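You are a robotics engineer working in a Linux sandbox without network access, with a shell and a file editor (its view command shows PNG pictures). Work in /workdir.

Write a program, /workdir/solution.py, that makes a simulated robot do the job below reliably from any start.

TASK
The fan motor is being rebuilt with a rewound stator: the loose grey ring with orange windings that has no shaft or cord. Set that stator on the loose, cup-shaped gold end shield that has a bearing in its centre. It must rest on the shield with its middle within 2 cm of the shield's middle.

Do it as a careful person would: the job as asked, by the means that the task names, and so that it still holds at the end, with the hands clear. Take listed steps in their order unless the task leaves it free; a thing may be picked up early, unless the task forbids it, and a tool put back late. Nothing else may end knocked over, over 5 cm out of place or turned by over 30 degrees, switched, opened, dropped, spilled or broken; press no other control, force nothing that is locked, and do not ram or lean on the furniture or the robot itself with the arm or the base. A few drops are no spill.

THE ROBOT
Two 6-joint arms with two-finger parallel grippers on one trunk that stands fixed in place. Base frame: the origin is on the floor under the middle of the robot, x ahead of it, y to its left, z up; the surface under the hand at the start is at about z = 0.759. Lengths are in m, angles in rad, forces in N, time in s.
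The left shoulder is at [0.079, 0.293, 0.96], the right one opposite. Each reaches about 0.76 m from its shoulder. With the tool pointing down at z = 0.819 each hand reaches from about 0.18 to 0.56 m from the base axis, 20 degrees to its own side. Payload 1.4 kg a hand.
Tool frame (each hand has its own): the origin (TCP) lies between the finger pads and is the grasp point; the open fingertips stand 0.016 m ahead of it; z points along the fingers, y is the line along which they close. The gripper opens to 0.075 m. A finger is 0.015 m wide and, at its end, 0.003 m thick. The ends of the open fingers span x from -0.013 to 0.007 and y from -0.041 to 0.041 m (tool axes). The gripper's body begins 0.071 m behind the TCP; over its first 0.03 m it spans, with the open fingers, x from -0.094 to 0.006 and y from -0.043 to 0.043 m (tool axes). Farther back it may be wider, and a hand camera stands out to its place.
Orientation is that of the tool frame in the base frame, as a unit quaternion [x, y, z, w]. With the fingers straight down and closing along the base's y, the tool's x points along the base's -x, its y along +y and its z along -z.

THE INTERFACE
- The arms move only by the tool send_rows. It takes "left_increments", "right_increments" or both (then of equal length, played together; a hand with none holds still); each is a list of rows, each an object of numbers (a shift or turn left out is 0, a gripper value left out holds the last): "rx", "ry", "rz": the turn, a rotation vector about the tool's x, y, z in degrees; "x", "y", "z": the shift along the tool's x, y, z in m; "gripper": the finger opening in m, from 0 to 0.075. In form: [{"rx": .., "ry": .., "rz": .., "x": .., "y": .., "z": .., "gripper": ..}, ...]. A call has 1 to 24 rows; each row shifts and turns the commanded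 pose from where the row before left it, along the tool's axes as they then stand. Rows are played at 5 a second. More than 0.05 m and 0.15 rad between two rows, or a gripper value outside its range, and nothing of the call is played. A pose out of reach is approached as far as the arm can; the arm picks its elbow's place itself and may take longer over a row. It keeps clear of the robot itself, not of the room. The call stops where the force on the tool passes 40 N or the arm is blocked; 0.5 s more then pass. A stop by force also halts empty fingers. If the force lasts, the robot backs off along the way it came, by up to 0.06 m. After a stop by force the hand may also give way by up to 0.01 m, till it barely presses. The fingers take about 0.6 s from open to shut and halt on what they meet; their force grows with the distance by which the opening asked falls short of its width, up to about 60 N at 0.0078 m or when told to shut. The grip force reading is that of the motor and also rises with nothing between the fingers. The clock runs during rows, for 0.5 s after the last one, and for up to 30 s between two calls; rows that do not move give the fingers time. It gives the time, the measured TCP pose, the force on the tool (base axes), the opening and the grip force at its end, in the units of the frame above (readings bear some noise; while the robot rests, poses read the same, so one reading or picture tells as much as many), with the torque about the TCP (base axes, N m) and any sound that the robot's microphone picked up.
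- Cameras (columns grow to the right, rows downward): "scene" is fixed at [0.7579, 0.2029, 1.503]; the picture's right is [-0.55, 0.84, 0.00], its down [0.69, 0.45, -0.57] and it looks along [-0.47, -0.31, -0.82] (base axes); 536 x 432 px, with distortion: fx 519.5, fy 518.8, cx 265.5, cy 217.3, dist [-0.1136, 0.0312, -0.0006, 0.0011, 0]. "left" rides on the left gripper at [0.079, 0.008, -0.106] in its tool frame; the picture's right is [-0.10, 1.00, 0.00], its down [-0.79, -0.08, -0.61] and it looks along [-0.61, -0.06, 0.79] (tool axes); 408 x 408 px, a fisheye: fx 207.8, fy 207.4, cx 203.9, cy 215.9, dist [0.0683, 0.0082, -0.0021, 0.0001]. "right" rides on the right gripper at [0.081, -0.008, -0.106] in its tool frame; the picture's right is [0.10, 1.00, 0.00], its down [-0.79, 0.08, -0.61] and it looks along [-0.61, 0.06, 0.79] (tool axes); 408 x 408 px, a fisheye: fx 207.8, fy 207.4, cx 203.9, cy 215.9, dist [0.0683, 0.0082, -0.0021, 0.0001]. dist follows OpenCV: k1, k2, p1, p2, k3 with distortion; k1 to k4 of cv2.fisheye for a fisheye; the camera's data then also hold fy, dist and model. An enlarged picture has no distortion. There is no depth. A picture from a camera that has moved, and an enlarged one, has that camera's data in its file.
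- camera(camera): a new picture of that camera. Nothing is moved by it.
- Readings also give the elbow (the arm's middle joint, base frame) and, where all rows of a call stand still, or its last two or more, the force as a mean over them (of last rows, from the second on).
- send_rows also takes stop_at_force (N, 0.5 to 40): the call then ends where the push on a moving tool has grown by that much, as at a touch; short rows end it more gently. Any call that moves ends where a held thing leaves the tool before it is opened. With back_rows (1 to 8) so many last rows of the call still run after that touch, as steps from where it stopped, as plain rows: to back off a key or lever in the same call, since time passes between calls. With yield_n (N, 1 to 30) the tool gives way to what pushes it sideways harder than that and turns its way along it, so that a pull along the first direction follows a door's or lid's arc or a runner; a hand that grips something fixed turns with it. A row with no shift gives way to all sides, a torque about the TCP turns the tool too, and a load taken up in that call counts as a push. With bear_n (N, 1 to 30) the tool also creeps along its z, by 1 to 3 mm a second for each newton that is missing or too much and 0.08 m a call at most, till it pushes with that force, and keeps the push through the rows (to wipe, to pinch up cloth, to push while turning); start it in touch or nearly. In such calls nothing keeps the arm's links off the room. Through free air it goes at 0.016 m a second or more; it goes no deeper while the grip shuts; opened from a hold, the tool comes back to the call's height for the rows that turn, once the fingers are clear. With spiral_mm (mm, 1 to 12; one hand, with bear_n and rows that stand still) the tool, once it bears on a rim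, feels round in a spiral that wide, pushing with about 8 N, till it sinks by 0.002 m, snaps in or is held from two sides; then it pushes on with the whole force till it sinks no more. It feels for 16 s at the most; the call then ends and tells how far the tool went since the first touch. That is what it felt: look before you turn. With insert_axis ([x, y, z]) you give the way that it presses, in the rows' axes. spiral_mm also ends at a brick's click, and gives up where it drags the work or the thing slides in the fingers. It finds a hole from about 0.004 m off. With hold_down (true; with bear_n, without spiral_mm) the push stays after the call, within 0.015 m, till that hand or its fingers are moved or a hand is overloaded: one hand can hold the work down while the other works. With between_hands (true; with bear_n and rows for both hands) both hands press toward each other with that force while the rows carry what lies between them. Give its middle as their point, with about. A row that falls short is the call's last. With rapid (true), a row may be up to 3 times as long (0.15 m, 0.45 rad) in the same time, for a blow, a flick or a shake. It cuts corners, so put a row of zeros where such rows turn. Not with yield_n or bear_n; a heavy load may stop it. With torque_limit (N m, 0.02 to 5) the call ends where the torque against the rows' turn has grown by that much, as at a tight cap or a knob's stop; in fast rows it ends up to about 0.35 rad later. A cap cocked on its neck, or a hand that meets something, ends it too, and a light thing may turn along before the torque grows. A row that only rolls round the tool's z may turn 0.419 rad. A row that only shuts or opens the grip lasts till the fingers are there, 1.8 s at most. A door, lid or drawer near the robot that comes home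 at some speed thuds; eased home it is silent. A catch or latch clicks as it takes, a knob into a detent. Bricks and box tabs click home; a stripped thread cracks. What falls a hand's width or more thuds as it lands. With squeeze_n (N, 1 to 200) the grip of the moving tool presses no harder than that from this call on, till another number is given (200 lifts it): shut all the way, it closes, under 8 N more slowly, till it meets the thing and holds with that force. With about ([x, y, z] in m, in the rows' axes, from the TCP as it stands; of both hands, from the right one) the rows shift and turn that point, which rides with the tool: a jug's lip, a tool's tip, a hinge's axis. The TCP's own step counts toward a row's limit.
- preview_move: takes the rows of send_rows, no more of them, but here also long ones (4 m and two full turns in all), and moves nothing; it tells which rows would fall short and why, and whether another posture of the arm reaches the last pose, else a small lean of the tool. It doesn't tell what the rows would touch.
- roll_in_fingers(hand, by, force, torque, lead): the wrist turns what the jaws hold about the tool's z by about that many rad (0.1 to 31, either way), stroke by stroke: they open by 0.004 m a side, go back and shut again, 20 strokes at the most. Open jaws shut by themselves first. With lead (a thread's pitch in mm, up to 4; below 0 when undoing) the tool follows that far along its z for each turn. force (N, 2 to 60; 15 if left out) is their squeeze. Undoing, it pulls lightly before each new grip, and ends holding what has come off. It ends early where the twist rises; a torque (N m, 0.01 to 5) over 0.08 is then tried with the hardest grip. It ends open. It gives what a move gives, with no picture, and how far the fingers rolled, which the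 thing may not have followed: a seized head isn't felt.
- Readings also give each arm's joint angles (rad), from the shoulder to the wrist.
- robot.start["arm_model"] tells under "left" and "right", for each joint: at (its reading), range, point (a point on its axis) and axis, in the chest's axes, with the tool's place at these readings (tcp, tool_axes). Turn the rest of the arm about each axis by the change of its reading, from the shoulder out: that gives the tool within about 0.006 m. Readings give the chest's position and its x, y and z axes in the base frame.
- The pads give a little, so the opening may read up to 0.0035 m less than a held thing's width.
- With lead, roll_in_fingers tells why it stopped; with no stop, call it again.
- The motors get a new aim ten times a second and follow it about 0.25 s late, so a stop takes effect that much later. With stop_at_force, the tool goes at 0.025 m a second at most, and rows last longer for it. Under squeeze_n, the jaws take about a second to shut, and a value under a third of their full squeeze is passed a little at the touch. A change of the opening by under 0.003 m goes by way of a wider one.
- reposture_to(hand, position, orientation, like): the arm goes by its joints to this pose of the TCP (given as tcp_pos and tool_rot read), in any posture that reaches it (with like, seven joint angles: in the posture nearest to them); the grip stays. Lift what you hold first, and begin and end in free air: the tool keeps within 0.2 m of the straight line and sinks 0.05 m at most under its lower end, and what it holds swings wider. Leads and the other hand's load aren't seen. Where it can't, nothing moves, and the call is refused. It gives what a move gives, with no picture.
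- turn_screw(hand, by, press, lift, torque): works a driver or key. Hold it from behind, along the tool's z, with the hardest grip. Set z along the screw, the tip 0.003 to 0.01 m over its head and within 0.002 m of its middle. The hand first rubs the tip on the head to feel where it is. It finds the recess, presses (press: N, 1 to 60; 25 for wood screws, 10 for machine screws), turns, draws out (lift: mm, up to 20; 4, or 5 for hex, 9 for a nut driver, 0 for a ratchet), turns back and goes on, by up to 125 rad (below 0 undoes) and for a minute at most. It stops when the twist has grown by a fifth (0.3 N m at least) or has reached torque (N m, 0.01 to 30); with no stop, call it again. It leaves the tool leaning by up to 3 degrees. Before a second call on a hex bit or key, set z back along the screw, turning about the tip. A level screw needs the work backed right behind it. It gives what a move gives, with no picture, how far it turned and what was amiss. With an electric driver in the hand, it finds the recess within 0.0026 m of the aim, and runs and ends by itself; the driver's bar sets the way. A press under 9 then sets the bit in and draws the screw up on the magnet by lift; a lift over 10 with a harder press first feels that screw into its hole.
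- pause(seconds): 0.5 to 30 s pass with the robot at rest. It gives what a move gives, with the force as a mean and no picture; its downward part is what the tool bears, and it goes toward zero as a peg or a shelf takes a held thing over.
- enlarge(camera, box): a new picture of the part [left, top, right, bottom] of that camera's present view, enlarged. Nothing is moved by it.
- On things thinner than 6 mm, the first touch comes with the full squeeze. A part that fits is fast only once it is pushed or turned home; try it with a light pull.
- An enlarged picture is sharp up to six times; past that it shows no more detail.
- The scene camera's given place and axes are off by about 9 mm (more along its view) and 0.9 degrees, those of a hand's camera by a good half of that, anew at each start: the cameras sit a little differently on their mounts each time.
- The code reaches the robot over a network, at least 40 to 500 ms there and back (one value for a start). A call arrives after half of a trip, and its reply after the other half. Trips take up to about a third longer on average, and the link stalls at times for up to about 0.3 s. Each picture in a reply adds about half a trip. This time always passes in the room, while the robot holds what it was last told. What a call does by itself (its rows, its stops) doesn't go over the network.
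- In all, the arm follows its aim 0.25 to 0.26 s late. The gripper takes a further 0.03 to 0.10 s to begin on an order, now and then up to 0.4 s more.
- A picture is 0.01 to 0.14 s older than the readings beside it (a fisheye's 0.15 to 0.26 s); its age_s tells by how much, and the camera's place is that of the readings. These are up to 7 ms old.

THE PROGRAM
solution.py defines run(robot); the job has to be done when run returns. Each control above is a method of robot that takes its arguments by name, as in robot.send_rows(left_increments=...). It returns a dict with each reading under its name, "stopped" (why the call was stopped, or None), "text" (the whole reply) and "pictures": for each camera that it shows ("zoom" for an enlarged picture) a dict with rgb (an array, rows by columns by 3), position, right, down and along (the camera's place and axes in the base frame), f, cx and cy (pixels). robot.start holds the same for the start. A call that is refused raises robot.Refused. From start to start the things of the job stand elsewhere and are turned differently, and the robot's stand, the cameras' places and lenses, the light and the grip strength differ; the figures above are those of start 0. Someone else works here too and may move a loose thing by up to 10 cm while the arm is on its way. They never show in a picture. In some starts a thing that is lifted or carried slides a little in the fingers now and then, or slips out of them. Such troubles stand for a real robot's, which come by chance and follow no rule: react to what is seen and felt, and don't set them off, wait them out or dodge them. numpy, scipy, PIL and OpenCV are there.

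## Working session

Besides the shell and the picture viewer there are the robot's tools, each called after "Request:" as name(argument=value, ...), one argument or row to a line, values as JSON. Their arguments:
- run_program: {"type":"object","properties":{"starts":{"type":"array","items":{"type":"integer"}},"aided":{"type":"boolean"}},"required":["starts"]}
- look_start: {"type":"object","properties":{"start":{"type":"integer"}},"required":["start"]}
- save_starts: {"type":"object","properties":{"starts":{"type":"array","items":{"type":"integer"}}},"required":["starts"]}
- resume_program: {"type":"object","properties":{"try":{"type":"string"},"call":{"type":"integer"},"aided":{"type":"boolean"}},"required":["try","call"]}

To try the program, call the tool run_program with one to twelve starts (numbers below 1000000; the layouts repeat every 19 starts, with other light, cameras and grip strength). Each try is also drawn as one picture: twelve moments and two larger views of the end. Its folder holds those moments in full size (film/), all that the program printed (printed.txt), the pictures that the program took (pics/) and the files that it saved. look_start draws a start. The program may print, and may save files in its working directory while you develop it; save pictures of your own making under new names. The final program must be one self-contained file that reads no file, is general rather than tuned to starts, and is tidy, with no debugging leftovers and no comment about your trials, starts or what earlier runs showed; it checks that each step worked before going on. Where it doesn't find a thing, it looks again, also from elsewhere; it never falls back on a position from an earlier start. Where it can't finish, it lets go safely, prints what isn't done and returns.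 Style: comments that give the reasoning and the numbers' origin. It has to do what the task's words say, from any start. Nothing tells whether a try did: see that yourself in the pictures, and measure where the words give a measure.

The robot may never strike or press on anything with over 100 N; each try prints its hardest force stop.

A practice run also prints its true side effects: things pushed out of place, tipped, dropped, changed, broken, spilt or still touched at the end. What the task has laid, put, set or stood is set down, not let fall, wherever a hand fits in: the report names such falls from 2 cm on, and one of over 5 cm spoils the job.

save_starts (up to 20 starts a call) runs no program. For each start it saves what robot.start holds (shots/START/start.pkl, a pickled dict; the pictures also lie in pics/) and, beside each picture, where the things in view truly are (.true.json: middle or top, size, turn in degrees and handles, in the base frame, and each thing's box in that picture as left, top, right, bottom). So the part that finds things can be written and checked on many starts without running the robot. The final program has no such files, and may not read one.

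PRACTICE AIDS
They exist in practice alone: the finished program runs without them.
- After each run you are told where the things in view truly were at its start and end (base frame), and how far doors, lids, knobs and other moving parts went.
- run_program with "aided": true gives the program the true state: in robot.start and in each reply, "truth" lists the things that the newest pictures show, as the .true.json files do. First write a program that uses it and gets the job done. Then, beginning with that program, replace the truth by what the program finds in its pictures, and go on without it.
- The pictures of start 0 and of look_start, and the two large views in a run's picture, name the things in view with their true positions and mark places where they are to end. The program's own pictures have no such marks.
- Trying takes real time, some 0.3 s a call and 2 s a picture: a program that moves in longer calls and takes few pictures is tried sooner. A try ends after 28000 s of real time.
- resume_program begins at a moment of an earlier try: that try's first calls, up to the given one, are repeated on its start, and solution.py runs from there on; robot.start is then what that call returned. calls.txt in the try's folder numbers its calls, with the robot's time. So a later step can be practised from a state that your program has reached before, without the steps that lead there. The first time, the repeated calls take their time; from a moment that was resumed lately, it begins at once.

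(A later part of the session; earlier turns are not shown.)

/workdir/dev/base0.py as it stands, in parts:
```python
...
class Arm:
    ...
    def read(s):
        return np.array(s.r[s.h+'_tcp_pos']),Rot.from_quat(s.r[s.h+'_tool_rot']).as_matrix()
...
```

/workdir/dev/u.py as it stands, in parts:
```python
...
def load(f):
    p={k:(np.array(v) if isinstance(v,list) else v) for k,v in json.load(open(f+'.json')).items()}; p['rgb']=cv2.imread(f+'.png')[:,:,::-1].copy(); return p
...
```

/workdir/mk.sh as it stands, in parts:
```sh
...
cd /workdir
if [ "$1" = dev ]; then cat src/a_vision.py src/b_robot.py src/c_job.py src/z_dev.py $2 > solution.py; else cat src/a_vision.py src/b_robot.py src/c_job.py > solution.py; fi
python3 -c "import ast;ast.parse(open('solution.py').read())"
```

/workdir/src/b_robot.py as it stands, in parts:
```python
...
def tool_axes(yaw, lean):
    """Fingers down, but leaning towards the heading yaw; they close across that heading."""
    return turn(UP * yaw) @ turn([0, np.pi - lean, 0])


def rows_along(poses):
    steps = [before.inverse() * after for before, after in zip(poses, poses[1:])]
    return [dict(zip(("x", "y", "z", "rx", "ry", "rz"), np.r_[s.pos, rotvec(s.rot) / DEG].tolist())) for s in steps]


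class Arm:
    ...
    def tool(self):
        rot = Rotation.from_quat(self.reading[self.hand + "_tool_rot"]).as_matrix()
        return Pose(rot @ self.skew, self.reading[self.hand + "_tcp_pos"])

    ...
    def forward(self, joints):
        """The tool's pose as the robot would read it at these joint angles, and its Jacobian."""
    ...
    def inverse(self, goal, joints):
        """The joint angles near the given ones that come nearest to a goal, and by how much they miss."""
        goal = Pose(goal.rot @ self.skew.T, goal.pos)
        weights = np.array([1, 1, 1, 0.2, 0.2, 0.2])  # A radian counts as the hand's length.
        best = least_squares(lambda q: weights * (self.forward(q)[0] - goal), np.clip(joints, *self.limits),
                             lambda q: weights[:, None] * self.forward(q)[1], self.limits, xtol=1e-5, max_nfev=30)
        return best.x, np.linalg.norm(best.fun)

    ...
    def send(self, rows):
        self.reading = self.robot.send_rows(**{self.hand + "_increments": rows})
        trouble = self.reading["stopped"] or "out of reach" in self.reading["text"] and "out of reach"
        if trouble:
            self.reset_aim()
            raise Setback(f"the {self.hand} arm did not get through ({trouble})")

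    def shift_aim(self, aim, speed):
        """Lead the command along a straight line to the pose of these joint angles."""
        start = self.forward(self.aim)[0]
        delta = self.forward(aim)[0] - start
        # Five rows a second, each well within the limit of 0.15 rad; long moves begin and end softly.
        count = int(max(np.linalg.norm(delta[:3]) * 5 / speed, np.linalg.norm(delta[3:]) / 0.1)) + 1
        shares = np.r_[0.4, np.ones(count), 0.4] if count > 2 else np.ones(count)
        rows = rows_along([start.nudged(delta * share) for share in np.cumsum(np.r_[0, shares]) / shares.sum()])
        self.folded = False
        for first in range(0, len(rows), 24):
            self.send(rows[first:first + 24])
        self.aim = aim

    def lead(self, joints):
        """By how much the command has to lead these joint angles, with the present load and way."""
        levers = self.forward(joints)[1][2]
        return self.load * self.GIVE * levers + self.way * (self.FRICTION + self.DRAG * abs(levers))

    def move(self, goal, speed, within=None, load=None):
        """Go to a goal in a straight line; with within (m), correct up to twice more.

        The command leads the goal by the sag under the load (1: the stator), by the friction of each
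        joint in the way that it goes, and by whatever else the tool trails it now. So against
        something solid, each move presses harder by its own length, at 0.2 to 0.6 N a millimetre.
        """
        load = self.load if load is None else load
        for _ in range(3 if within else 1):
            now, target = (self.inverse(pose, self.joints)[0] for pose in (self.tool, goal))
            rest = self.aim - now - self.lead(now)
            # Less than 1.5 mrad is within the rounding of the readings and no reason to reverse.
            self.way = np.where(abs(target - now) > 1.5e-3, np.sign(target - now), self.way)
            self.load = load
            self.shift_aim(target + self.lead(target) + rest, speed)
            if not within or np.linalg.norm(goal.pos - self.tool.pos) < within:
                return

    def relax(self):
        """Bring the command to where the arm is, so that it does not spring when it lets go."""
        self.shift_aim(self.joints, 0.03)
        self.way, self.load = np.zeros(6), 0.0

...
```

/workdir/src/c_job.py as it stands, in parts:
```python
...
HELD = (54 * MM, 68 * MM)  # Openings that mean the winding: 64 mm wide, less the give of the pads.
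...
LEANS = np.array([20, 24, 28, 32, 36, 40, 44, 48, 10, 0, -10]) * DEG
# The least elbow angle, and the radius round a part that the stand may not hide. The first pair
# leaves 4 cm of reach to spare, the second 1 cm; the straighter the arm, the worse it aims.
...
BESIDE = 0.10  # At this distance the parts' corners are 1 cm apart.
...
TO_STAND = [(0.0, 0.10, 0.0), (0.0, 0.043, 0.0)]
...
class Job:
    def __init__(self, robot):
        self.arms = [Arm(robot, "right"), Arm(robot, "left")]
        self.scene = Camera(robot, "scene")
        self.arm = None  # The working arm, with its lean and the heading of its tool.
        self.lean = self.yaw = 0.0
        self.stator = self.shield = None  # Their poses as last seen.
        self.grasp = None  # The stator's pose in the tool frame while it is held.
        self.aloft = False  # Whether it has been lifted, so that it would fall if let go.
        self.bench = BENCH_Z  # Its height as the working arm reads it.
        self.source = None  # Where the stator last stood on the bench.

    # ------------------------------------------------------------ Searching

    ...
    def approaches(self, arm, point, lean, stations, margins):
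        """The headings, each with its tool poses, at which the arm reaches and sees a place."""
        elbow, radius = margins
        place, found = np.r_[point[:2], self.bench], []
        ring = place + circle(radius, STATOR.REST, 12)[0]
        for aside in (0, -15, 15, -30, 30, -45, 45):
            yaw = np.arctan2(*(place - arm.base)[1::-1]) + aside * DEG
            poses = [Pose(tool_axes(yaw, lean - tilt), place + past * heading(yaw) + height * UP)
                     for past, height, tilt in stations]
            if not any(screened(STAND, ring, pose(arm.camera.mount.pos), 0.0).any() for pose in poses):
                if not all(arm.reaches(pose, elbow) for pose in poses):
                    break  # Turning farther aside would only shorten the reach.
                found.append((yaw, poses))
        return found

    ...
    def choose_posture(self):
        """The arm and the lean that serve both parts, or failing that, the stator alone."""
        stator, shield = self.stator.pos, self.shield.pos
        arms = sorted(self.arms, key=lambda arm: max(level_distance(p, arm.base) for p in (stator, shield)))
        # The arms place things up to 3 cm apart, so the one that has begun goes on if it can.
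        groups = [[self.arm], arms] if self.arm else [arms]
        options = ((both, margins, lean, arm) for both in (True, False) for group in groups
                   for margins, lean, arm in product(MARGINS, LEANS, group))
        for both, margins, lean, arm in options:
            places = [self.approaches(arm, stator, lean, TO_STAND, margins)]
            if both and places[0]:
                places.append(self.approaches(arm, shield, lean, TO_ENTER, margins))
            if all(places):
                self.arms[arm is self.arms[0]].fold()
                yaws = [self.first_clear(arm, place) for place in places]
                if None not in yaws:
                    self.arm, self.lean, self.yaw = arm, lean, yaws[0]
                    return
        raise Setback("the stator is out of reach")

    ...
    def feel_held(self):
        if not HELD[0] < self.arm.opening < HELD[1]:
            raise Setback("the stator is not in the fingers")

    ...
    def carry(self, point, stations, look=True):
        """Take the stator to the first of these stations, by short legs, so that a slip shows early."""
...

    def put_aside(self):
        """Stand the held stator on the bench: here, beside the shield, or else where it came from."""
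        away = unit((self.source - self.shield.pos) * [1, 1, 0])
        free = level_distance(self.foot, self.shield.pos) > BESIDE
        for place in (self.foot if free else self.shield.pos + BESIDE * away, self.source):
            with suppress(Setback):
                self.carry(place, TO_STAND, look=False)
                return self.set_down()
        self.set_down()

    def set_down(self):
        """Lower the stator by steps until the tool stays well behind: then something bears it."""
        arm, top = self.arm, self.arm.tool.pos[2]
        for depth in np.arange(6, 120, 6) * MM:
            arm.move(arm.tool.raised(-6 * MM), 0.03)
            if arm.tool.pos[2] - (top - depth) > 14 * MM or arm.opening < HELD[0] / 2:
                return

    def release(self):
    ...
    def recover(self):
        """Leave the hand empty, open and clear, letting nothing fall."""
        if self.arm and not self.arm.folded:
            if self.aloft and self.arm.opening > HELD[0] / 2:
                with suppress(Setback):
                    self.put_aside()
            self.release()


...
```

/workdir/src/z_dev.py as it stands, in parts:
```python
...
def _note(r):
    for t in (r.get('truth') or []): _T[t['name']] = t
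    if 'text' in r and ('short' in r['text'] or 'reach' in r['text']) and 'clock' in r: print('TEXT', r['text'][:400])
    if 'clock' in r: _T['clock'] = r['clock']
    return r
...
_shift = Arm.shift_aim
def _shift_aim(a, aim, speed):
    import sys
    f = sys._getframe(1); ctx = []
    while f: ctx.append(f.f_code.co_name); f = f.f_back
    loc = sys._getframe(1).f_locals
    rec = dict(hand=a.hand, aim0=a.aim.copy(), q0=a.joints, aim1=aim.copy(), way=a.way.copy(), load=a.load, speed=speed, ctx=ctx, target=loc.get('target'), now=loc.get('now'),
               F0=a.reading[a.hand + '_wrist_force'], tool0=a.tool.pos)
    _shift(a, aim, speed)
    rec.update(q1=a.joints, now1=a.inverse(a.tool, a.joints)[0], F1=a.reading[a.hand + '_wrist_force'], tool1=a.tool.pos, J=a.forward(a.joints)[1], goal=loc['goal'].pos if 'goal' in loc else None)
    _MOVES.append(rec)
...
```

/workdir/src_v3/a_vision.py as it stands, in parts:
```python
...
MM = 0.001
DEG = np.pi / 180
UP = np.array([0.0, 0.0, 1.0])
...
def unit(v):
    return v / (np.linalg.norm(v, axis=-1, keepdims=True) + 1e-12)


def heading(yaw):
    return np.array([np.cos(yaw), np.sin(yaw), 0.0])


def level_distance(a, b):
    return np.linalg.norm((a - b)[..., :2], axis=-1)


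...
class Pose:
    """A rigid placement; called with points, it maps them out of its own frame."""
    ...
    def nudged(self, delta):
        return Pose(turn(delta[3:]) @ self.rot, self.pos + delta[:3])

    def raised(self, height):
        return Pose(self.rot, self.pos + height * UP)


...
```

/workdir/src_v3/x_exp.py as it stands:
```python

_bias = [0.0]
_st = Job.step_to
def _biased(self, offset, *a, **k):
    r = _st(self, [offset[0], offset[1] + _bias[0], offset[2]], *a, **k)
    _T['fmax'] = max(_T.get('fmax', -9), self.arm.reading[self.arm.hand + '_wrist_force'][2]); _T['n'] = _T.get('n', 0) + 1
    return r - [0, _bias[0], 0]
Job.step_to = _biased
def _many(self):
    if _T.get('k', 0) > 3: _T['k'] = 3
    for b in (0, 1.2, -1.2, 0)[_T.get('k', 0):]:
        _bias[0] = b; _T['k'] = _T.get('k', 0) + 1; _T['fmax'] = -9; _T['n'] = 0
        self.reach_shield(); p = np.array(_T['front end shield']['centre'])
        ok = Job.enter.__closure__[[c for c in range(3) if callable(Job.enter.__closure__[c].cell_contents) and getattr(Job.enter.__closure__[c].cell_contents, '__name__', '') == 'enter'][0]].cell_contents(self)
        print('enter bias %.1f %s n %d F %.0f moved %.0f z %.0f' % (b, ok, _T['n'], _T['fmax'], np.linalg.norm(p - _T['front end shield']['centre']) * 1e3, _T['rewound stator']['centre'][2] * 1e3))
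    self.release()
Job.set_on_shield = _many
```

```bash
cd /workdir && python3 - <<'E'
p='src/b_robot.py'; s=open(p).read()
old=s[s.index("    def shift_aim(self"):s.index("    def lead(self")]
new='''    def shift_aim(self, first, last, speed):
        """Put the command to the pose of the first joint angles, and lead it straight on to the last."""
        before, start, end = (self.forward(joints)[0] for joints in (self.aim, first, last))
        delta = end - start
        # Five rows a second, each well within the limit of 0.15 rad; long moves begin and end softly.
        count = int(max(np.linalg.norm(delta[:3]) * 5 / speed, np.linalg.norm(delta[3:]) / 0.1)) + 1
        shares = np.cumsum(np.r_[0, 0.4, np.ones(count), 0.4] if count > 2 else np.r_[0, np.ones(count)])
        rows = rows_along([before] + [start.nudged(delta * share / shares[-1]) for share in shares])
        self.folded = False
        for row in range(0, len(rows), 24):
            self.send(rows[row:row + 24])
        self.aim = last

'''
s=s.replace(old,new)
s=s.replace('''        joint in the way that it goes, and by whatever else the tool trails it now. So against
        something solid, each move presses harder by its own length, at 0.2 to 0.6 N a millimetre.
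''','''        joint in the way that it goes, and by whatever else the tool trails it now. So against
        something solid, each move presses harder by its own length, at 0.2 to 0.6 N a millimetre.
        The lead is taken up first, or the joints would break loose one by one and bend the path.
''')
s=s.replace("self.shift_aim(target + self.lead(target) + rest, speed)","self.shift_aim(now + self.lead(now) + rest, target + self.lead(target) + rest, speed)")
s=s.replace("self.shift_aim(self.joints, 0.03)","self.shift_aim(self.aim, self.joints, 0.03)")
open(p,'w').write(s)

p='src/z_dev.py'; s=open(p).read()
s=s.replace("def _shift_aim(a, aim, speed):","def _shift_aim(a, first, aim, speed):").replace("_shift(a, aim, speed)","_shift(a, first, aim, speed)")
s=s.replace("print('TEXT', r['text'][:400])","print('TEXT', [l for l in r['text'].splitlines() if 'short' in l or 'reach' in l])\n    if r.get('stopped'): print('STOPPED', r['stopped'])")
open(p,'w').write(s)

p='src/c_job.py'; s=open(p).read()
old=s[s.index("# The least elbow angle"):s.index("CARRY =")]
new='''# The least elbow angle, the radius round a part that the stand may not hide, and the room to be left
# behind the hand. They leave 7, 4 and 1 cm of reach to spare; the straighter the arm, the worse it aims.
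MARGINS = (1.3, 36 * MM, 12 * MM), (1.0, 36 * MM, 12 * MM), (0.6, 10 * MM, 0.0)
'''
s=s.replace(old,new)
s=s.replace("elbow, radius = margins","elbow, radius, room = margins")
s=s.replace('''            poses = [Pose(tool_axes(yaw, lean - tilt), place + past * heading(yaw) + height * UP)
                     for past, height, tilt in stations]
''','''            poses = [Pose(tool_axes(yaw, lean - tilt), place + past * heading(yaw) + height * UP)
                     for past, height, tilt in stations]
''')
s=s.replace("found.append((yaw, poses))","found.append((yaw, poses + [Pose(pose.rot, pose.pos - room * heading(yaw)) for pose in poses]))")
s=s.replace('''        options = ((both, margins, lean, arm) for both in (True, False) for group in groups
                   for margins, lean, arm in product(MARGINS, LEANS, group))
        for both, margins, lean, arm in options:
''','''        options = [(both, margins, lean, arm) for both in (True, False) for group in groups
                   for margins, lean, arm in product(MARGINS, LEANS, group)]
        for both, margins, lean, arm in sorted(options, key=lambda option: self.failed.count(option[2:])):
''')
s=s.replace('''        self.source = None  # Where the stator last stood on the bench.
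''','''        self.source = None  # Where the stator last stood on the bench.
        self.failed = []  # The leans and arms with which it was not got up, or not seated flat.
''')
old=s[s.index("    def put_aside(self):"):s.index("    def set_down(self):")]
new='''    def put_aside(self):
        """Stand the held stator on the bench: right here, beside the shield, or else where it came from."""
        if level_distance(self.foot, self.shield.pos) < BESIDE:
            away = unit((self.source - self.shield.pos) * [1, 1, 0])
            for place in (self.shield.pos + BESIDE * away, self.source):
                with suppress(Setback):
                    self.feel_held()
                    self.carry(place, TO_STAND, look=False)
                    break
        self.set_down()

'''
s=s.replace(old,new)
s=s.replace('''        for depth in np.arange(6, 120, 6) * MM:
            arm.move(arm.tool.raised(-6 * MM), 0.03)
            if arm.tool.pos[2] - (top - depth) > 14 * MM or arm.opening < HELD[0] / 2:
                return
''','''        for depth in np.arange(0, 120, 6) * MM:
            if arm.tool.pos[2] - (top - depth) > 14 * MM or arm.opening < HELD[0] / 2:
                return
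            arm.move(arm.tool.raised(-6 * MM), 0.03)
''')
s=s.replace('''            if self.aloft and self.arm.opening > HELD[0] / 2:
                with suppress(Setback):
                    self.put_aside()
''','''            if self.aloft:
                with suppress(Setback):
                    self.put_aside()
            else:
                self.failed.append((self.lean, self.arm))
''')
open(p,'w').write(s)
E
./mk.sh dev src/x_exp.py; cd dev; cat > e54.py <<'E'
from u import *
class R:
    def __init__(s,st): s.start=st
j=Job(R(pickle.load(open('../shots/0/start.pkl','rb')))); a=j.arms[0]
for lean in (20,40):
  for r in np.arange(.45,.72,.02):
    q,m=a.inverse(Pose(tool_axes(0,lean*DEG),np.r_[a.base[0]+r,a.base[1],.81]),a.home); print(lean,'%.2f %.2f'%(r,q[2]),end=' | ')
  print()
E
python3 e54.py
```

```text
20 0.45 1.61 | 20 0.47 1.49 | 20 0.49 1.35 | 20 0.51 1.20 | 20 0.53 1.02 | 20 0.55 0.78 | 20 0.57 0.40 | 20 0.59 0.40 | 20 0.61 0.40 | 20 0.63 0.40 | 20 0.65 0.40 | 20 0.67 0.40 | 20 0.69 0.40 | 20 0.71 0.40 | 
40 0.45 2.07 | 40 0.47 1.97 | 40 0.49 1.87 | 40 0.51 1.76 | 40 0.53 1.64 | 40 0.55 1.52 | 40 0.57 1.39 | 40 0.59 1.24 | 40 0.61 1.06 | 40 0.63 0.84 | 40 0.65 0.46 | 40 0.67 0.40 | 40 0.69 0.40 | 40 0.71 0.40 | 
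```

Request:
run_program(
  starts=[155,171,173,182,185,189,178,179],
  aided=true,
)

```text
start 155: the program ran to its end; ended at 231 s after 163 calls; force stops 0; side effects: none; picture: runs/028_start155/film.png
truly, at the start (base frame, m): rewound stator middle [0.533, -0.201, 0.782], turned 99.0 degrees; front end shield middle [0.369, 0.151, 0.771], turned 75.0 degrees; worn bearing middle [0.519, 0.367, 0.763], turned -45.0 degrees; plain yoke clamp middle [0.629, 0.175, 0.763], turned 67.0 degrees; left front guard clip middle [0.464, 0.453, 0.838], turned to 90.0 degrees (shut 0.0, open 90.0); motor cover middle [0.55, 0.46, 0.865], turned 42.0 degrees
truly, at the end (base frame, m): rewound stator middle [0.383, 0.166, 0.79], turned 133.0 degrees; front end shield middle [0.383, 0.166, 0.771], turned 73.0 degrees; long self-tapping screw middle [0.579, 0.169, 0.763], turned -109.0 degrees; motor screw middle [0.616, 0.189, 0.763], turned 138.0 degrees; plain yoke clamp middle [0.629, 0.175, 0.763], turned 67.0 degrees; worn bearing middle [0.519, 0.367, 0.763], turned -45.0 degrees; left front guard clip middle [0.464, 0.453, 0.838], turned to 90.0 degrees (shut 0.0, open 90.0); motor cover middle [0.55, 0.46, 0.865], turned 42.0 degrees; fibre spacer middle [0.697, 0.251, 0.761], turned -70.0 degrees; motor screw middle [0.645, 0.394, 0.763], turned 148.0 degrees; motor cowl middle [0.597, 0.464, 0.815], turned -50.0 degrees; motor screw middle [0.664, 0.388, 0.763], turned -22.0 degrees; rear fan guard middle [0.586, 0.529, 0.835], turned -44.0 degrees; fan yoke middle [0.586, 0.527, 0.817], turned -6.0 degrees; green motor lead middle [0.792, 0.221, 0.768]; rear end shield middle [0.769, 0.328, 0.797], turned -46.0 degrees
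truly, parts that move: left front guard clip turns from 0 (shut) to 90 (open) degrees: 90 at the start, 90 to 90 on the way, 90 at the end; meter switch turns from 0 (shut) to 90 (open) degrees: 0 at the start, 0 to 0 on the way, 0 at the end; right front guard clip turns from 0 (shut) to 90 (open) degrees: 90 at the start, 90 to 90 on the way, 90 at the end
choose_posture right lean 44 yaw 11
enter bias 0.0 True n 7 F 0 moved 2 z 790
enter bias 1.2 True n 8 F 0 moved 8 z 791
enter bias -1.2 True n 8 F -0 moved 7 z 790
enter bias 0.0 True n 8 F -0 moved 8 z 790
Done: the stator rests in the end shield, 0 mm off its middle.

start 171: the program ran to its end; ended at 416 s after 301 calls; force stops 0; side effects: none; picture: runs/028_start171/film.png
truly, at the start (base frame, m): rewound stator middle [0.558, -0.098, 0.782], turned 14.0 degrees; front end shield middle [0.45, 0.059, 0.771], turned 143.0 degrees; plain yoke clamp middle [0.629, 0.175, 0.763], turned 67.0 degrees; worn bearing middle [0.52, 0.367, 0.763], turned -45.0 degrees; left front guard clip middle [0.464, 0.453, 0.838], turned to 90.0 degrees (shut 0.0, open 90.0); motor cover middle [0.55, 0.46, 0.865], turned 42.0 degrees
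truly, at the end (base frame, m): rewound stator middle [0.641, -0.07, 0.782], turned 6.0 degrees; front end shield middle [0.45, 0.059, 0.771], turned 143.0 degrees; long self-tapping screw middle [0.58, 0.169, 0.763], turned -109.0 degrees; steel-bushed yoke clamp middle [0.838, 0.056, 0.763], turned 5.0 degrees; plain yoke clamp middle [0.629, 0.175, 0.763], turned 67.0 degrees; motor screw middle [0.617, 0.188, 0.763], turned 138.0 degrees; lead ends middle [0.8, 0.139, 0.761], turned -45.0 degrees; cross-head screwdriver middle [0.832, 0.164, 0.771], turned 88.0 degrees; meter switch middle [0.938, -0.208, 0.782], turned to 0.0 degrees (shut 0.0, open 90.0); green motor lead middle [0.792, 0.221, 0.768]; neon mains tester middle [0.936, 0.114, 0.767], turned -132.0 degrees; fan capacitor middle [0.926, 0.171, 0.769], turned 23.0 degrees; left front guard clip middle [0.464, 0.453, 0.838], turned to 90.0 degrees (shut 0.0, open 90.0); rotor shaft middle [0.794, 0.303, 0.797], turned to 0.0 degrees (shut 0.0, open 360.0); wound stator middle [0.791, 0.305, 0.797], turned -46.0 degrees; rear end shield middle [0.769, 0.328, 0.797], turned -46.0 degrees
truly, parts that move: left front guard clip turns from 0 (shut) to 90 (open) degrees: 90 at the start, 90 to 90 on the way, 90 at the end; meter switch turns from 0 (shut) to 90 (open) degrees: 0 at the start, 0 to 0 on the way, 0 at the end; rotor shaft turns from 0 (shut) to 360 (open) degrees: 0 at the start, 0 to 0 on the way, 0 at the end
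choose_posture right lean 44 yaw 23
Setback: row 1 steps farther than a row can; nothing moved.
choose_posture right lean 44 yaw 23
Setback: row 1 steps farther than a row can; nothing moved.
choose_posture right lean 44 yaw 23
Setback: row 1 steps farther than a row can; nothing moved.
choose_posture right lean 48 yaw 23
Setback: row 1 steps farther than a row can; nothing moved.
choose_posture right lean 48 yaw 22
Setback: row 1 steps farther than a row can; nothing moved.
choose_posture right lean 44 yaw 22
Setback: row 1 steps farther than a row can; nothing moved.
choose_posture right lean 48 yaw 23
Setback: row 1 steps farther than a row can; nothing moved.
choose_posture right lean 48 yaw 22
Setback: row 1 steps farther than a row can; nothing moved.
Not done: the stator is not seated on the end shield, as row 1 steps farther than a row can; nothing moved.

start 173: the program ran to its end; ended at 517 s after 394 calls; force stops 0; side effects: none; picture: runs/028_start173/film.png
truly, at the start (base frame, m): rewound stator middle [0.625, -0.107, 0.782], turned 2.0 degrees; front end shield middle [0.359, 0.123, 0.771], turned -68.0 degrees; plain yoke clamp middle [0.664, 0.21, 0.763], turned 67.0 degrees; worn bearing middle [0.555, 0.402, 0.763], turned -45.0 degrees; left front guard clip middle [0.499, 0.488, 0.838], turned to 90.0 degrees (shut 0.0, open 90.0)
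truly, at the end (base frame, m): rewound stator middle [0.461, 0.088, 0.782], turned 25.0 degrees; front end shield middle [0.359, 0.126, 0.771], turned -69.0 degrees; long self-tapping screw middle [0.615, 0.204, 0.763], turned -109.0 degrees; motor screw middle [0.652, 0.224, 0.763], turned 138.0 degrees; plain yoke clamp middle [0.664, 0.21, 0.763], turned 67.0 degrees; worn bearing middle [0.555, 0.402, 0.763], turned -45.0 degrees; fibre spacer middle [0.732, 0.286, 0.761], turned -70.0 degrees; left front guard clip middle [0.499, 0.488, 0.838], turned to 90.0 degrees (shut 0.0, open 90.0); green motor lead middle [0.827, 0.257, 0.768]; motor screw middle [0.68, 0.429, 0.763], turned 148.0 degrees; motor cover middle [0.585, 0.495, 0.865], turned 42.0 degrees; cross-head screwdriver middle [0.868, 0.2, 0.771], turned 88.0 degrees; motor screw middle [0.699, 0.423, 0.763], turned -22.0 degrees; right front guard clip middle [0.695, 0.443, 0.815], turned to 90.0 degrees (shut 0.0, open 90.0)
truly, parts that move: left front guard clip turns from 0 (shut) to 90 (open) degrees: 90 at the start, 90 to 90 on the way, 90 at the end; meter switch turns from 0 (shut) to 90 (open) degrees: 0 at the start, 0 to 0 on the way, 0 at the end; rotor shaft turns from 0 (shut) to 360 (open) degrees: 0 at the start, 0 to 0 on the way, 0 at the end; right front guard clip turns from 0 (shut) to 90 (open) degrees: 90 at the start, 90 to 90 on the way, 90 at the end
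choose_posture right lean 48 yaw 18
Setback: row 1 steps farther than a row can; nothing moved.
choose_posture right lean 44 yaw 18
Setback: row 1 steps farther than a row can; nothing moved.
choose_posture right lean 48 yaw 18
Setback: row 1 steps farther than a row can; nothing moved.
choose_posture right lean 48 yaw 18
Setback: the stator has slid in the fingers.
choose_posture right lean 44 yaw 28
Setback: row 1 steps farther than a row can; nothing moved.
choose_posture right lean 48 yaw 28
Setback: row 1 steps farther than a row can; nothing moved.
choose_posture right lean 44 yaw 28
Setback: row 1 steps farther than a row can; nothing moved.
choose_posture right lean 44 yaw 28
enter bias 1.2 True n 8 F 0 moved 3 z 790
Setback: the stator has slid in the fingers.
Not done: the stator is not seated on the end shield, as the stator has slid in the fingers.

start 182: the program ran to its end; ended at 185 s after 153 calls; force stops 0; side effects: none; picture: runs/028_start182/film.png
truly, at the start (base frame, m): rewound stator middle [0.542, -0.175, 0.782], turned -168.0 degrees; front end shield middle [0.448, 0.051, 0.771], turned -177.0 degrees; long self-tapping screw middle [0.58, 0.169, 0.763], turned -109.0 degrees
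truly, at the end (base frame, m): rewound stator middle [0.459, 0.066, 0.79], turned -139.0 degrees; front end shield middle [0.459, 0.065, 0.771], turned 176.0 degrees; long self-tapping screw middle [0.58, 0.169, 0.763], turned -109.0 degrees; motor screw middle [0.617, 0.188, 0.763], turned 138.0 degrees; plain yoke clamp middle [0.629, 0.175, 0.763], turned 67.0 degrees; worn bearing middle [0.52, 0.367, 0.763], turned -45.0 degrees; green motor lead middle [0.792, 0.221, 0.768]; left front guard clip middle [0.464, 0.453, 0.838], turned to 90.0 degrees (shut 0.0, open 90.0); cross-head screwdriver middle [0.832, 0.164, 0.771], turned 88.0 degrees; steel-bushed yoke clamp middle [0.838, 0.056, 0.763], turned 5.0 degrees; motor cover middle [0.55, 0.46, 0.865], turned 42.0 degrees; rear end shield middle [0.769, 0.328, 0.797], turned -46.0 degrees; wound stator middle [0.791, 0.305, 0.797], turned -46.0 degrees; rotor shaft middle [0.794, 0.303, 0.797], turned to 0.0 degrees (shut 0.0, open 360.0); motor cowl middle [0.597, 0.464, 0.815], turned -50.0 degrees
truly, parts that move: left front guard clip turns from 0 (shut) to 90 (open) degrees: 90 at the start, 90 to 90 on the way, 90 at the end; meter switch turns from 0 (shut) to 90 (open) degrees: 0 at the start, 0 to 0 on the way, 0 at the end; right front guard clip turns from 0 (shut) to 90 (open) degrees: 90 at the start, 90 to 90 on the way, 90 at the end; rotor shaft turns from 0 (shut) to 360 (open) degrees: 0 at the start, 0 to 0 on the way, 0 at the end
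choose_posture right lean 36 yaw 15
enter bias 0.0 True n 8 F 1 moved 6 z 790
enter bias 1.2 True n 8 F -1 moved 4 z 790
enter bias -1.2 True n 7 F -1 moved 5 z 790
enter bias 0.0 True n 8 F 1 moved 5 z 790
Done: the stator rests in the end shield, 2 mm off its middle.

start 185: the program ran to its end; ended at 526 s after 484 calls; force stops 0; side effects: none; picture: runs/028_start185/film.png
truly, at the start (base frame, m): rewound stator middle [0.575, -0.176, 0.782], turned -75.0 degrees; front end shield middle [0.401, 0.084, 0.771], turned 141.0 degrees; motor screw middle [0.617, 0.188, 0.763], turned 138.0 degrees
truly, at the end (base frame, m): rewound stator middle [0.433, 0.112, 0.79], turned -52.0 degrees; front end shield middle [0.432, 0.11, 0.771], turned 143.0 degrees; long self-tapping screw middle [0.58, 0.169, 0.763], turned -109.0 degrees; motor screw middle [0.617, 0.188, 0.763], turned 138.0 degrees; plain yoke clamp middle [0.629, 0.175, 0.763], turned 67.0 degrees; worn bearing middle [0.52, 0.367, 0.763], turned -45.0 degrees; fibre spacer middle [0.697, 0.251, 0.761], turned -70.0 degrees; left front guard clip middle [0.464, 0.453, 0.838], turned to 90.0 degrees (shut 0.0, open 90.0); motor cover middle [0.55, 0.46, 0.865], turned 42.0 degrees; motor screw middle [0.645, 0.393, 0.763], turned 148.0 degrees; right front guard clip middle [0.659, 0.407, 0.815], turned to 90.0 degrees (shut 0.0, open 90.0); motor screw middle [0.664, 0.388, 0.763], turned -22.0 degrees; green motor lead middle [0.792, 0.221, 0.768]; motor cowl middle [0.597, 0.464, 0.815], turned -50.0 degrees; rear end shield middle [0.769, 0.328, 0.797], turned -46.0 degrees; cross-head screwdriver middle [0.832, 0.164, 0.771], turned 88.0 degrees
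truly, parts that move: left front guard clip turns from 0 (shut) to 90 (open) degrees: 90 at the start, 90 to 90 on the way, 90 at the end; meter switch turns from 0 (shut) to 90 (open) degrees: 0 at the start, 0 to 0 on the way, 0 at the end; right front guard clip turns from 0 (shut) to 90 (open) degrees: 90 at the start, 90 to 90 on the way, 90 at the end; rotor shaft turns from 0 (shut) to 360 (open) degrees: 0 at the start, 0 to 0 on the way, 0 at the end
choose_posture right lean 36 yaw 13
choose_posture right lean 32 yaw 14
enter bias 0.0 True n 6 F -1 moved 4 z 790
enter bias 1.2 True n 10 F 0 moved 5 z 790
Setback: the stator has slid in the fingers.
choose_posture right lean 44 yaw 39
Setback: row 1 steps farther than a row can; nothing moved.
choose_posture right lean 44 yaw 39
choose_posture right lean 48 yaw 39
Setback: row 1 steps farther than a row can; nothing moved.
choose_posture right lean 36 yaw 39
choose_posture right lean 36 yaw 39
enter bias 0.0 True n 12 F 3 moved 21 z 793
Setback: the stator does not lie flat in the end shield.
choose_posture right lean 44 yaw 49
Setback: row 1 steps farther than a row can; nothing moved.
choose_posture right lean 48 yaw 39
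choose_posture right lean 48 yaw 39
enter bias 0.0 True n 9 F 0 moved 6 z 790
Done: the stator rests in the end shield, 2 mm off its middle.

start 189: the program ran to its end; ended at 377 s after 368 calls; force stops 0; side effects: none; picture: runs/028_start189/film.png
truly, at the start (base frame, m): rewound stator middle [0.547, -0.032, 0.782], turned 139.0 degrees; front end shield middle [0.447, 0.065, 0.771], turned 24.0 degrees; long self-tapping screw middle [0.615, 0.204, 0.763], turned -109.0 degrees; motor screw middle [0.652, 0.224, 0.763], turned 138.0 degrees; worn bearing middle [0.555, 0.402, 0.763], turned -45.0 degrees; left front guard clip middle [0.499, 0.488, 0.838], turned to 90.0 degrees (shut 0.0, open 90.0); plain yoke clamp middle [0.664, 0.211, 0.763], turned 67.0 degrees
truly, at the end (base frame, m): rewound stator middle [0.582, 0.041, 0.782], turned 140.0 degrees; front end shield middle [0.457, 0.071, 0.771], turned 20.0 degrees; long self-tapping screw middle [0.615, 0.204, 0.763], turned -109.0 degrees; plain yoke clamp middle [0.664, 0.211, 0.763], turned 67.0 degrees; motor screw middle [0.652, 0.224, 0.763], turned 138.0 degrees; steel-bushed yoke clamp middle [0.874, 0.091, 0.763], turned 5.0 degrees; cross-head screwdriver middle [0.867, 0.2, 0.771], turned 88.0 degrees; green motor lead middle [0.827, 0.257, 0.768]; worn bearing middle [0.555, 0.402, 0.763], turned -45.0 degrees; rotor shaft middle [0.829, 0.338, 0.797], turned to 0.0 degrees (shut 0.0, open 360.0); wound stator middle [0.826, 0.341, 0.797], turned -46.0 degrees; rear end shield middle [0.804, 0.364, 0.797], turned -46.0 degrees; motor screw middle [0.699, 0.423, 0.763], turned -22.0 degrees; motor screw middle [0.68, 0.429, 0.763], turned 148.0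 degrees; right front guard clip middle [0.695, 0.443, 0.815], turned to 90.0 degrees (shut 0.0, open 90.0); fan capacitor middle [0.961, 0.206, 0.769], turned 23.0 degrees
truly, parts that move: left front guard clip turns from 0 (shut) to 90 (open) degrees: 90 at the start, 90 to 90 on the way, 90 at the end; meter switch turns from 0 (shut) to 90 (open) degrees: 0 at the start, 0 to 0 on the way, 0 at the end; rotor shaft turns from 0 (shut) to 360 (open) degrees: 0 at the start, 0 to 0 on the way, 0 at the end; right front guard clip turns from 0 (shut) to 90 (open) degrees: 90 at the start, 90 to 90 on the way, 90 at the end
choose_posture right lean 40 yaw 28
Setback: row 1 steps farther than a row can; nothing moved.
choose_posture right lean 44 yaw 29
Setback: row 1 steps farther than a row can; nothing moved.
choose_posture right lean 44 yaw 29
Setback: row 1 steps farther than a row can; nothing moved.
choose_posture right lean 48 yaw 29
Setback: row 1 steps farther than a row can; nothing moved.
choose_posture right lean 44 yaw 29
enter bias 0.0 True n 9 F -0 moved 6 z 790
enter bias 1.2 True n 7 F -1 moved 8 z 790
Setback: the stator has slid in the fingers.
choose_posture right lean 48 yaw 33
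Setback: row 1 steps farther than a row can; nothing moved.
choose_posture right lean 48 yaw 33
Setback: row 1 steps farther than a row can; nothing moved.
choose_posture right lean 44 yaw 33
Setback: row 1 steps farther than a row can; nothing moved.
Not done: the stator is not seated on the end shield, as row 1 steps farther than a row can; nothing moved.

start 178: the program ran to its end; ended at 203 s after 224 calls; force stops 0; side effects: none; picture: runs/028_start178/film.png
truly, at the start (base frame, m): rewound stator middle [0.215, -0.377, 0.782], turned 171.0 degrees; front end shield middle [0.259, -0.176, 0.771], turned -155.0 degrees; plain yoke clamp middle [0.568, -0.271, 0.763], turned 22.0 degrees
truly, at the end (base frame, m): rewound stator middle [0.275, -0.171, 0.79], turned -179.0 degrees; front end shield middle [0.274, -0.172, 0.771], turned -158.0 degrees; plain yoke clamp middle [0.568, -0.271, 0.763], turned 22.0 degrees
truly, parts that move: left front guard clip turns from 0 (shut) to 90 (open) degrees: 90 at the start, 90 to 90 on the way, 90 at the end
choose_posture right lean -10 yaw -30
choose_posture right lean -10 yaw -24
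enter bias 0.0 True n 9 F -1 moved 5 z 790
Setback: the stator has slid in the fingers.
choose_posture right lean 20 yaw 52
enter bias -1.2 True n 10 F 1 moved 7 z 790
enter bias 0.0 True n 8 F 2 moved 4 z 790
Done: the stator rests in the end shield, 1 mm off its middle.

start 179: the program ran to its end; ended at 191 s after 172 calls; force stops 0; side effects: none; picture: runs/028_start179/film.png
truly, at the start (base frame, m): rewound stator middle [0.232, -0.461, 0.782], turned 141.0 degrees; front end shield middle [0.339, -0.056, 0.771], turned -50.0 degrees; plain yoke clamp middle [0.568, -0.271, 0.763], turned 22.0 degrees; motor screw middle [0.569, -0.253, 0.763], turned 93.0 degrees; steel-bushed yoke clamp middle [0.632, -0.504, 0.763], turned -40.0 degrees; fibre spacer middle [0.67, -0.265, 0.761], turned -115.0 degrees; cross-head screwdriver middle [0.705, -0.422, 0.771], turned 43.0 degrees; motor cover middle [0.714, -0.014, 0.865], turned -3.0 degrees
truly, at the end (base frame, m): rewound stator middle [0.354, -0.049, 0.79], turned -123.0 degrees; front end shield middle [0.353, -0.049, 0.771], turned -47.0 degrees; long self-tapping screw middle [0.529, -0.241, 0.763], turned -154.0 degrees; worn bearing middle [0.627, -0.058, 0.763], turned -90.0 degrees; left front guard clip middle [0.648, 0.042, 0.838], turned to 90.0 degrees (shut 0.0, open 90.0); motor screw middle [0.569, -0.253, 0.763], turned 93.0 degrees; plain yoke clamp middle [0.568, -0.271, 0.763], turned 22.0 degrees; motor cover middle [0.714, -0.014, 0.865], turned -3.0 degrees; fibre spacer middle [0.67, -0.265, 0.761], turned -115.0 degrees; motor cowl middle [0.75, -0.045, 0.815], turned -95.0 degrees; motor screw middle [0.734, -0.128, 0.763], turned 103.0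 degrees; right front guard clip middle [0.754, -0.128, 0.815], turned to 90.0 degrees (shut 0.0, open 90.0); motor screw middle [0.744, -0.146, 0.763], turned -67.0 degrees
truly, parts that move: meter switch turns from 0 (shut) to 90 (open) degrees: 0 at the start, 0 to 0 on the way, 0 at the end; right front guard clip turns from 0 (shut) to 90 (open) degrees: 90 at the start, 90 to 90 on the way, 90 at the end; left front guard clip turns from 0 (shut) to 90 (open) degrees: 90 at the start, 90 to 90 on the way, 90 at the end
choose_posture right lean 20 yaw -56
enter bias 0.0 True n 8 F 1 moved 4 z 790
enter bias 1.2 True n 9 F 0 moved 2 z 790
enter bias -1.2 True n 9 F 2 moved 4 z 790
enter bias 0.0 True n 8 F -1 moved 5 z 790
Done: the stator rests in the end shield, 1 mm off its middle.
```

```bash
cd /workdir && grep -E "^(step_to|enter|Setback|choose|STOP|TEXT)" runs/028_start185/log.txt | cut -c1-130 | sed -n 1,62p; grep -h -B2 "has slid" runs/028_start*/log.txt | cut -c1-150
```

```text
choose_posture right lean 36 yaw 13
choose_posture right lean 32 yaw 14
step_to [-5.  0. 15.] -> [-2.6  1.6 19.4] true [-2.7  1.4 20. ] F [-0.4, -1.1, -4.5] elbow 1.34
step_to [-3.   0.  19.4] -> [-2.3  0.  21.2] true [-3.2  0.  22. ] F [-2.0, -3.2, -3.0] elbow 1.31
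step_to [-5.  0.  0.] -> [-6.   0.5 -0.1] true [-6.7  0.9  1. ] F [1.2, 0.3, -2.0] elbow 1.37
step_to [ 5.  -0.3 -5.5] -> [-0.   0.  -5.5] true [-0.4 -0.2 -5. ] F [-4.6, -5.2, -3.0] elbow 1.32
step_to [ 1.   0.  -6.5] -> [  1.1  -0.  -13.6] true [  0.8   0.7 -13. ] F [4.1, 4.5, -4.6] elbow 1.59
step_to [  1.1  -0.  -19. ] -> [ -0.7  -0.1 -14.7] true [  0.   0. -16.] F [0.6, 1.1, -1.1] elbow 1.61
enter bias 0.0 True n 6 F -1 moved 4 z 790
step_to [-5.   1.2 15. ] -> [-7.7  2.6 12.2] true [-8.7  1.2 14. ] F [3.7, 3.1, -4.2] elbow 1.32
step_to [-5.   1.2  0. ] -> [-3.4  0.3  4.3] true [-4.2  0.1  6. ] F [-4.1, -5.5, -4.0] elbow 1.26
step_to [-4.   1.2  0.3] -> [-2.8  3.4  1.3] true [-3.7  2.2  2. ] F [-5.4, -4.6, -4.1] elbow 1.25
step_to [-4.   1.2  1.3] -> [-2.7  2.9  1.3] true [-3.7  2.2  2. ] F [-4.2, -3.4, -2.8] elbow 1.24
step_to [-4.   1.2  1.3] -> [-3.2  2.1  0.5] true [-4.5  1.5  1. ] F [3.6, 5.8, -3.8] elbow 1.25
step_to [ 5.   0.8 -5.5] -> [-0.  -0.  -6.1] true [-0.4 -0.2 -5. ] F [-5.2, -5.0, -3.3] elbow 1.20
step_to [ 1.  -0.  -7.1] -> [ 0.7 -0.4 -9.5] true [-0.5 -1.4 -9. ] F [3.9, 4.9, -4.5] elbow 1.51
step_to [  0.7  -0.4 -15.5] -> [  0.6  -0.3 -13. ] true [ -0.8  -0.6 -12. ] F [-2.6, -3.1, -2.1] elbow 1.51
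step_to [  0.6  -0.3 -19. ] -> [  0.7  -0.4 -16.5] true [ -0.8  -0.6 -16. ] F [0.6, -0.5, 0.4] elbow 1.51
step_to [  0.7  -0.4 -19. ] -> [  0.7  -0.4 -16.4] true [ -0.8  -0.6 -16. ] F [-2.9, -4.4, -1.0] elbow 1.51
enter bias 1.2 True n 10 F 0 moved 5 z 790
step_to [-5.  -1.2 15. ] -> [-8.6  1.9 14.2] true [-9.1  1.9 15. ] F [3.0, 3.7, -3.9] elbow 1.20
step_to [-7.  -1.2 14.2] -> [-3.3 -1.7 16.8] true [-3.7 -2.1 18. ] F [5.0, 5.2, -3.2] elbow 1.20
step_to [-5.  -1.2  0. ] -> [-3.8 -1.6  1.7] true [-4.1 -2.1  3. ] F [-1.5, -0.1, -2.1] elbow 1.23
step_to [ 5.  -1.  -5.5] -> [ 0.1 -0.4 -6.3] true [-0.4 -0.2 -5. ] F [-5.0, -4.8, -2.8] elbow 1.17
step_to [ 1.1 -0.4 -7.3] -> [ 0.3  0.2 -8.5] true [ 0.8  0.6 -9. ] F [4.3, 4.7, -4.4] elbow 1.47
step_to [  0.3   0.2 -14.5] -> [  1.3   0.1 -11.8] true [  0.8   0.6 -11. ] F [-1.8, -2.0, -0.4] elbow 1.49
step_to [  1.3   0.1 -17.8] -> [  0.7  -0.  -11.5] true [  0.4   0.6 -12. ] F [-0.8, -0.8, 1.1] elbow 1.49
step_to [ -0.3  -1.8 -11.5] -> [  0.9   0.  -11.5] true [  0.2  -0.8 -11. ] F [-5.4, -4.7, 0.5] elbow 1.47
step_to [  0.9   0.  -17.5] -> [  0.9   0.  -11.6] true [  0.4   0.6 -11. ] F [-3.1, -2.8, 1.3] elbow 1.47
step_to [ -0.5  -1.8 -11.6] -> [  1.2   0.1 -11.8] true [  0.8   0.6 -11. ] F [-5.2, -4.0, 0.1] elbow 1.45
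step_to [  1.2   0.1 -17.8] -> [  1.3   0.1 -12.1] true [  0.2  -0.8 -11. ] F [-2.8, -3.5, 2.8] elbow 1.45
step_to [ -0.6  -1.8 -12.1] -> [  1.3   0.  -12. ] true [ -0.4   0.  -11. ] F [2.4, 4.1, 0.3] elbow 1.45
step_to [  1.3   0.  -18. ] -> [  1.4   0.2 -12.5] true [ -0.4   0.  -12. ] F [-5.4, -5.3, 2.4] elbow 1.43
step_to [ -0.7  -1.9 -12.5] -> [ -0.    0.1 -10.8] true [ -0.4   0.  -12. ] F [-2.6, -1.1, 3.9] elbow 1.43
step_to [ -0.    0.1 -16.8] -> [ -1.   0. -11.] true [ -0.8   0.  -13. ] F [-5.1, -4.4, 5.1] elbow 1.41
step_to [  0.5  -1.8 -11. ] -> [ -0.9  -0.1 -11.3] true [ -1.6   0.  -13. ] F [-6.7, -4.9, 3.5] elbow 1.34
step_to [ -0.9  -0.1 -17.3] -> [ -0.3   0.  -12.2] true [ -2.2   0.8 -13. ] F [-5.8, -6.3, 5.7] elbow 1.21
step_to [  0.2  -1.8 -12.2] -> [ -0.5  -0.2 -11.4] true [ -3.    0.1 -13. ] F [-7.2, -4.7, 5.4] elbow 1.06
Setback: the stator has slid in the fingers.
choose_posture right lean 44 yaw 39
Setback: row 1 steps farther than a row can; nothing moved.
choose_posture right lean 44 yaw 39
choose_posture right lean 48 yaw 39
Setback: row 1 steps farther than a row can; nothing moved.
choose_posture right lean 36 yaw 39
choose_posture right lean 36 yaw 39
step_to [-5.  0. 15.] -> [-4.3 -1.  13.3] true [-5.7 -1.3 14. ] F [-2.9, -2.8, -4.1] elbow 1.31
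step_to [-5.  0.  0.] -> [-3.6 -1.3  3.9] true [-4.7 -1.3  5. ] F [-0.7, -0.9, -1.5] elbow 1.31
step_to [-4.   0.  -0.1] -> [-5.   0.  -1.3] true [-6.   0.1 -1. ] F [0.3, 0.4, -1.7] elbow 1.31
step_to [ 5.  -0.  -5.5] -> [ 0.8  0.1 -6. ] true [ 0.4  0.5 -5. ] F [-3.7, -5.1, -2.7] elbow 1.25
step_to [ 1.8  0.1 -7. ] -> [ 1.5  0.5 -8.9] true [ 1.5  1.3 -8. ] F [4.5, 4.8, -4.9] elbow 1.53
step_to [  1.5   0.5 -14.9] -> [  1.9   0.1 -11.7] true [  1.4  -0.1 -11. ] F [-0.4, -1.2, -0.6] elbow 1.54
step_to [  1.9   0.1 -17.7] -> [  2.1  -0.  -12.1] true [  0.3   0.7 -12. ] F [-1.9, -3.7, -0.9] elbow 1.54
step_to [  2.1  -0.  -18.1] -> [  2.   -0.1 -12. ] true [  1.   -0.1 -12. ] F [-2.9, -3.4, 0.0] elbow 1.51
step_to [  2.   -0.1 -18. ] -> [  2.   -0.  -12.9] true [  0.2  -0.1 -12. ] F [-4.7, -5.6, 1.3] elbow 1.49
step_to [ -1.    0.  -12.9] -> [  1.8   0.1 -12.7] true [  0.6  -0.1 -12. ] F [-4.5, -3.6, -0.7] elbow 1.44
step_to [  1.8   0.1 -18.7] -> [  1.7   0.6 -14.3] true [ -2.3   0.7 -13. ] F [-4.7, -5.5, 1.6] elbow 1.37
step_to [  1.7   0.6 -19. ] -> [  2.    0.7 -14.7] true [ -1.6   0.  -13. ] F [-5.0, -6.3, 3.0] elbow 1.26
enter bias 0.0 True n 12 F 3 moved 21 z 793
Setback: the stator does not lie flat in the end shield.
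choose_posture right lean 44 yaw 49
Setback: row 1 steps farther than a row can; nothing moved.
heading_for 28
   #31 track stator 0.69 at [566.1 -26.8 812.6] moved [ 0.5  0.3 -1. ] tilt 2 cpu 0.1 t 180 T [559. -24. 820.] 2 [359. 123.]
Setback: the stator has slid in the fingers.
--
   #99 locate shield 0.61 at [371.2 117.6 779.1] moved [ 2.3 -1.2  1.7] tilt 0 cpu 0.5 t 490 T [382. 158. 821.] 0 [359. 126.]
   #100 track stator 0.71 at [372.6 115.7 811.1] moved [-0.  -0.3 -5.9] tilt 8 cpu 0.1 t 494 T [363. 124. 814.] 8 [359. 126.]
Setback: the stator has slid in the fingers.
heading_for 43
set_down [471.6  84.  755.2]
Not done: the stator is not seated on the end shield, as the stator has slid in the fingers.
--
step_to [-5.6  1.2 13.1] -> [-3.6  2.3 13.4] true [-4.5  1.  12. ] F [-3.3, -1.5, -2.5] elbow 1.76
   #35 track stator 0.60 at [ 260.4 -181.   810.8] moved [ 0.3  0.2 -2.5] tilt 6 cpu 0.2 t 82 T [ 261. -174.  805.] 5 [ 263. -173.]
Setback: the stator has slid in the fingers.
--
step_to [  0.2  -1.8 -12.2] -> [ -0.5  -0.2 -11.4] true [ -3.    0.1 -13. ] F [-7.2, -4.7, 5.4] elbow 1.06
   #85 track stator 0.71 at [420.  115.1 798.8] moved [0.9 0.7 0. ] tilt 4 cpu 0.2 t 167 T [423. 102. 793.] 4 [423. 102.]
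Setback: the stator has slid in the fingers.
--
step_to [-4.4 -1.2 15. ] -> [-4.9 -0.6  8.7] true [-6.  -0.1  9. ] F [-5.9, -5.0, -4.2] elbow 1.46
   #81 track stator 0.76 at [457.7  71.3 810.6] moved [-0. -0. -0.] tilt 8 cpu 0.1 t 256 T [456.  69. 807.] 8 [457.  71.]
Setback: the stator has slid in the fingers.
```

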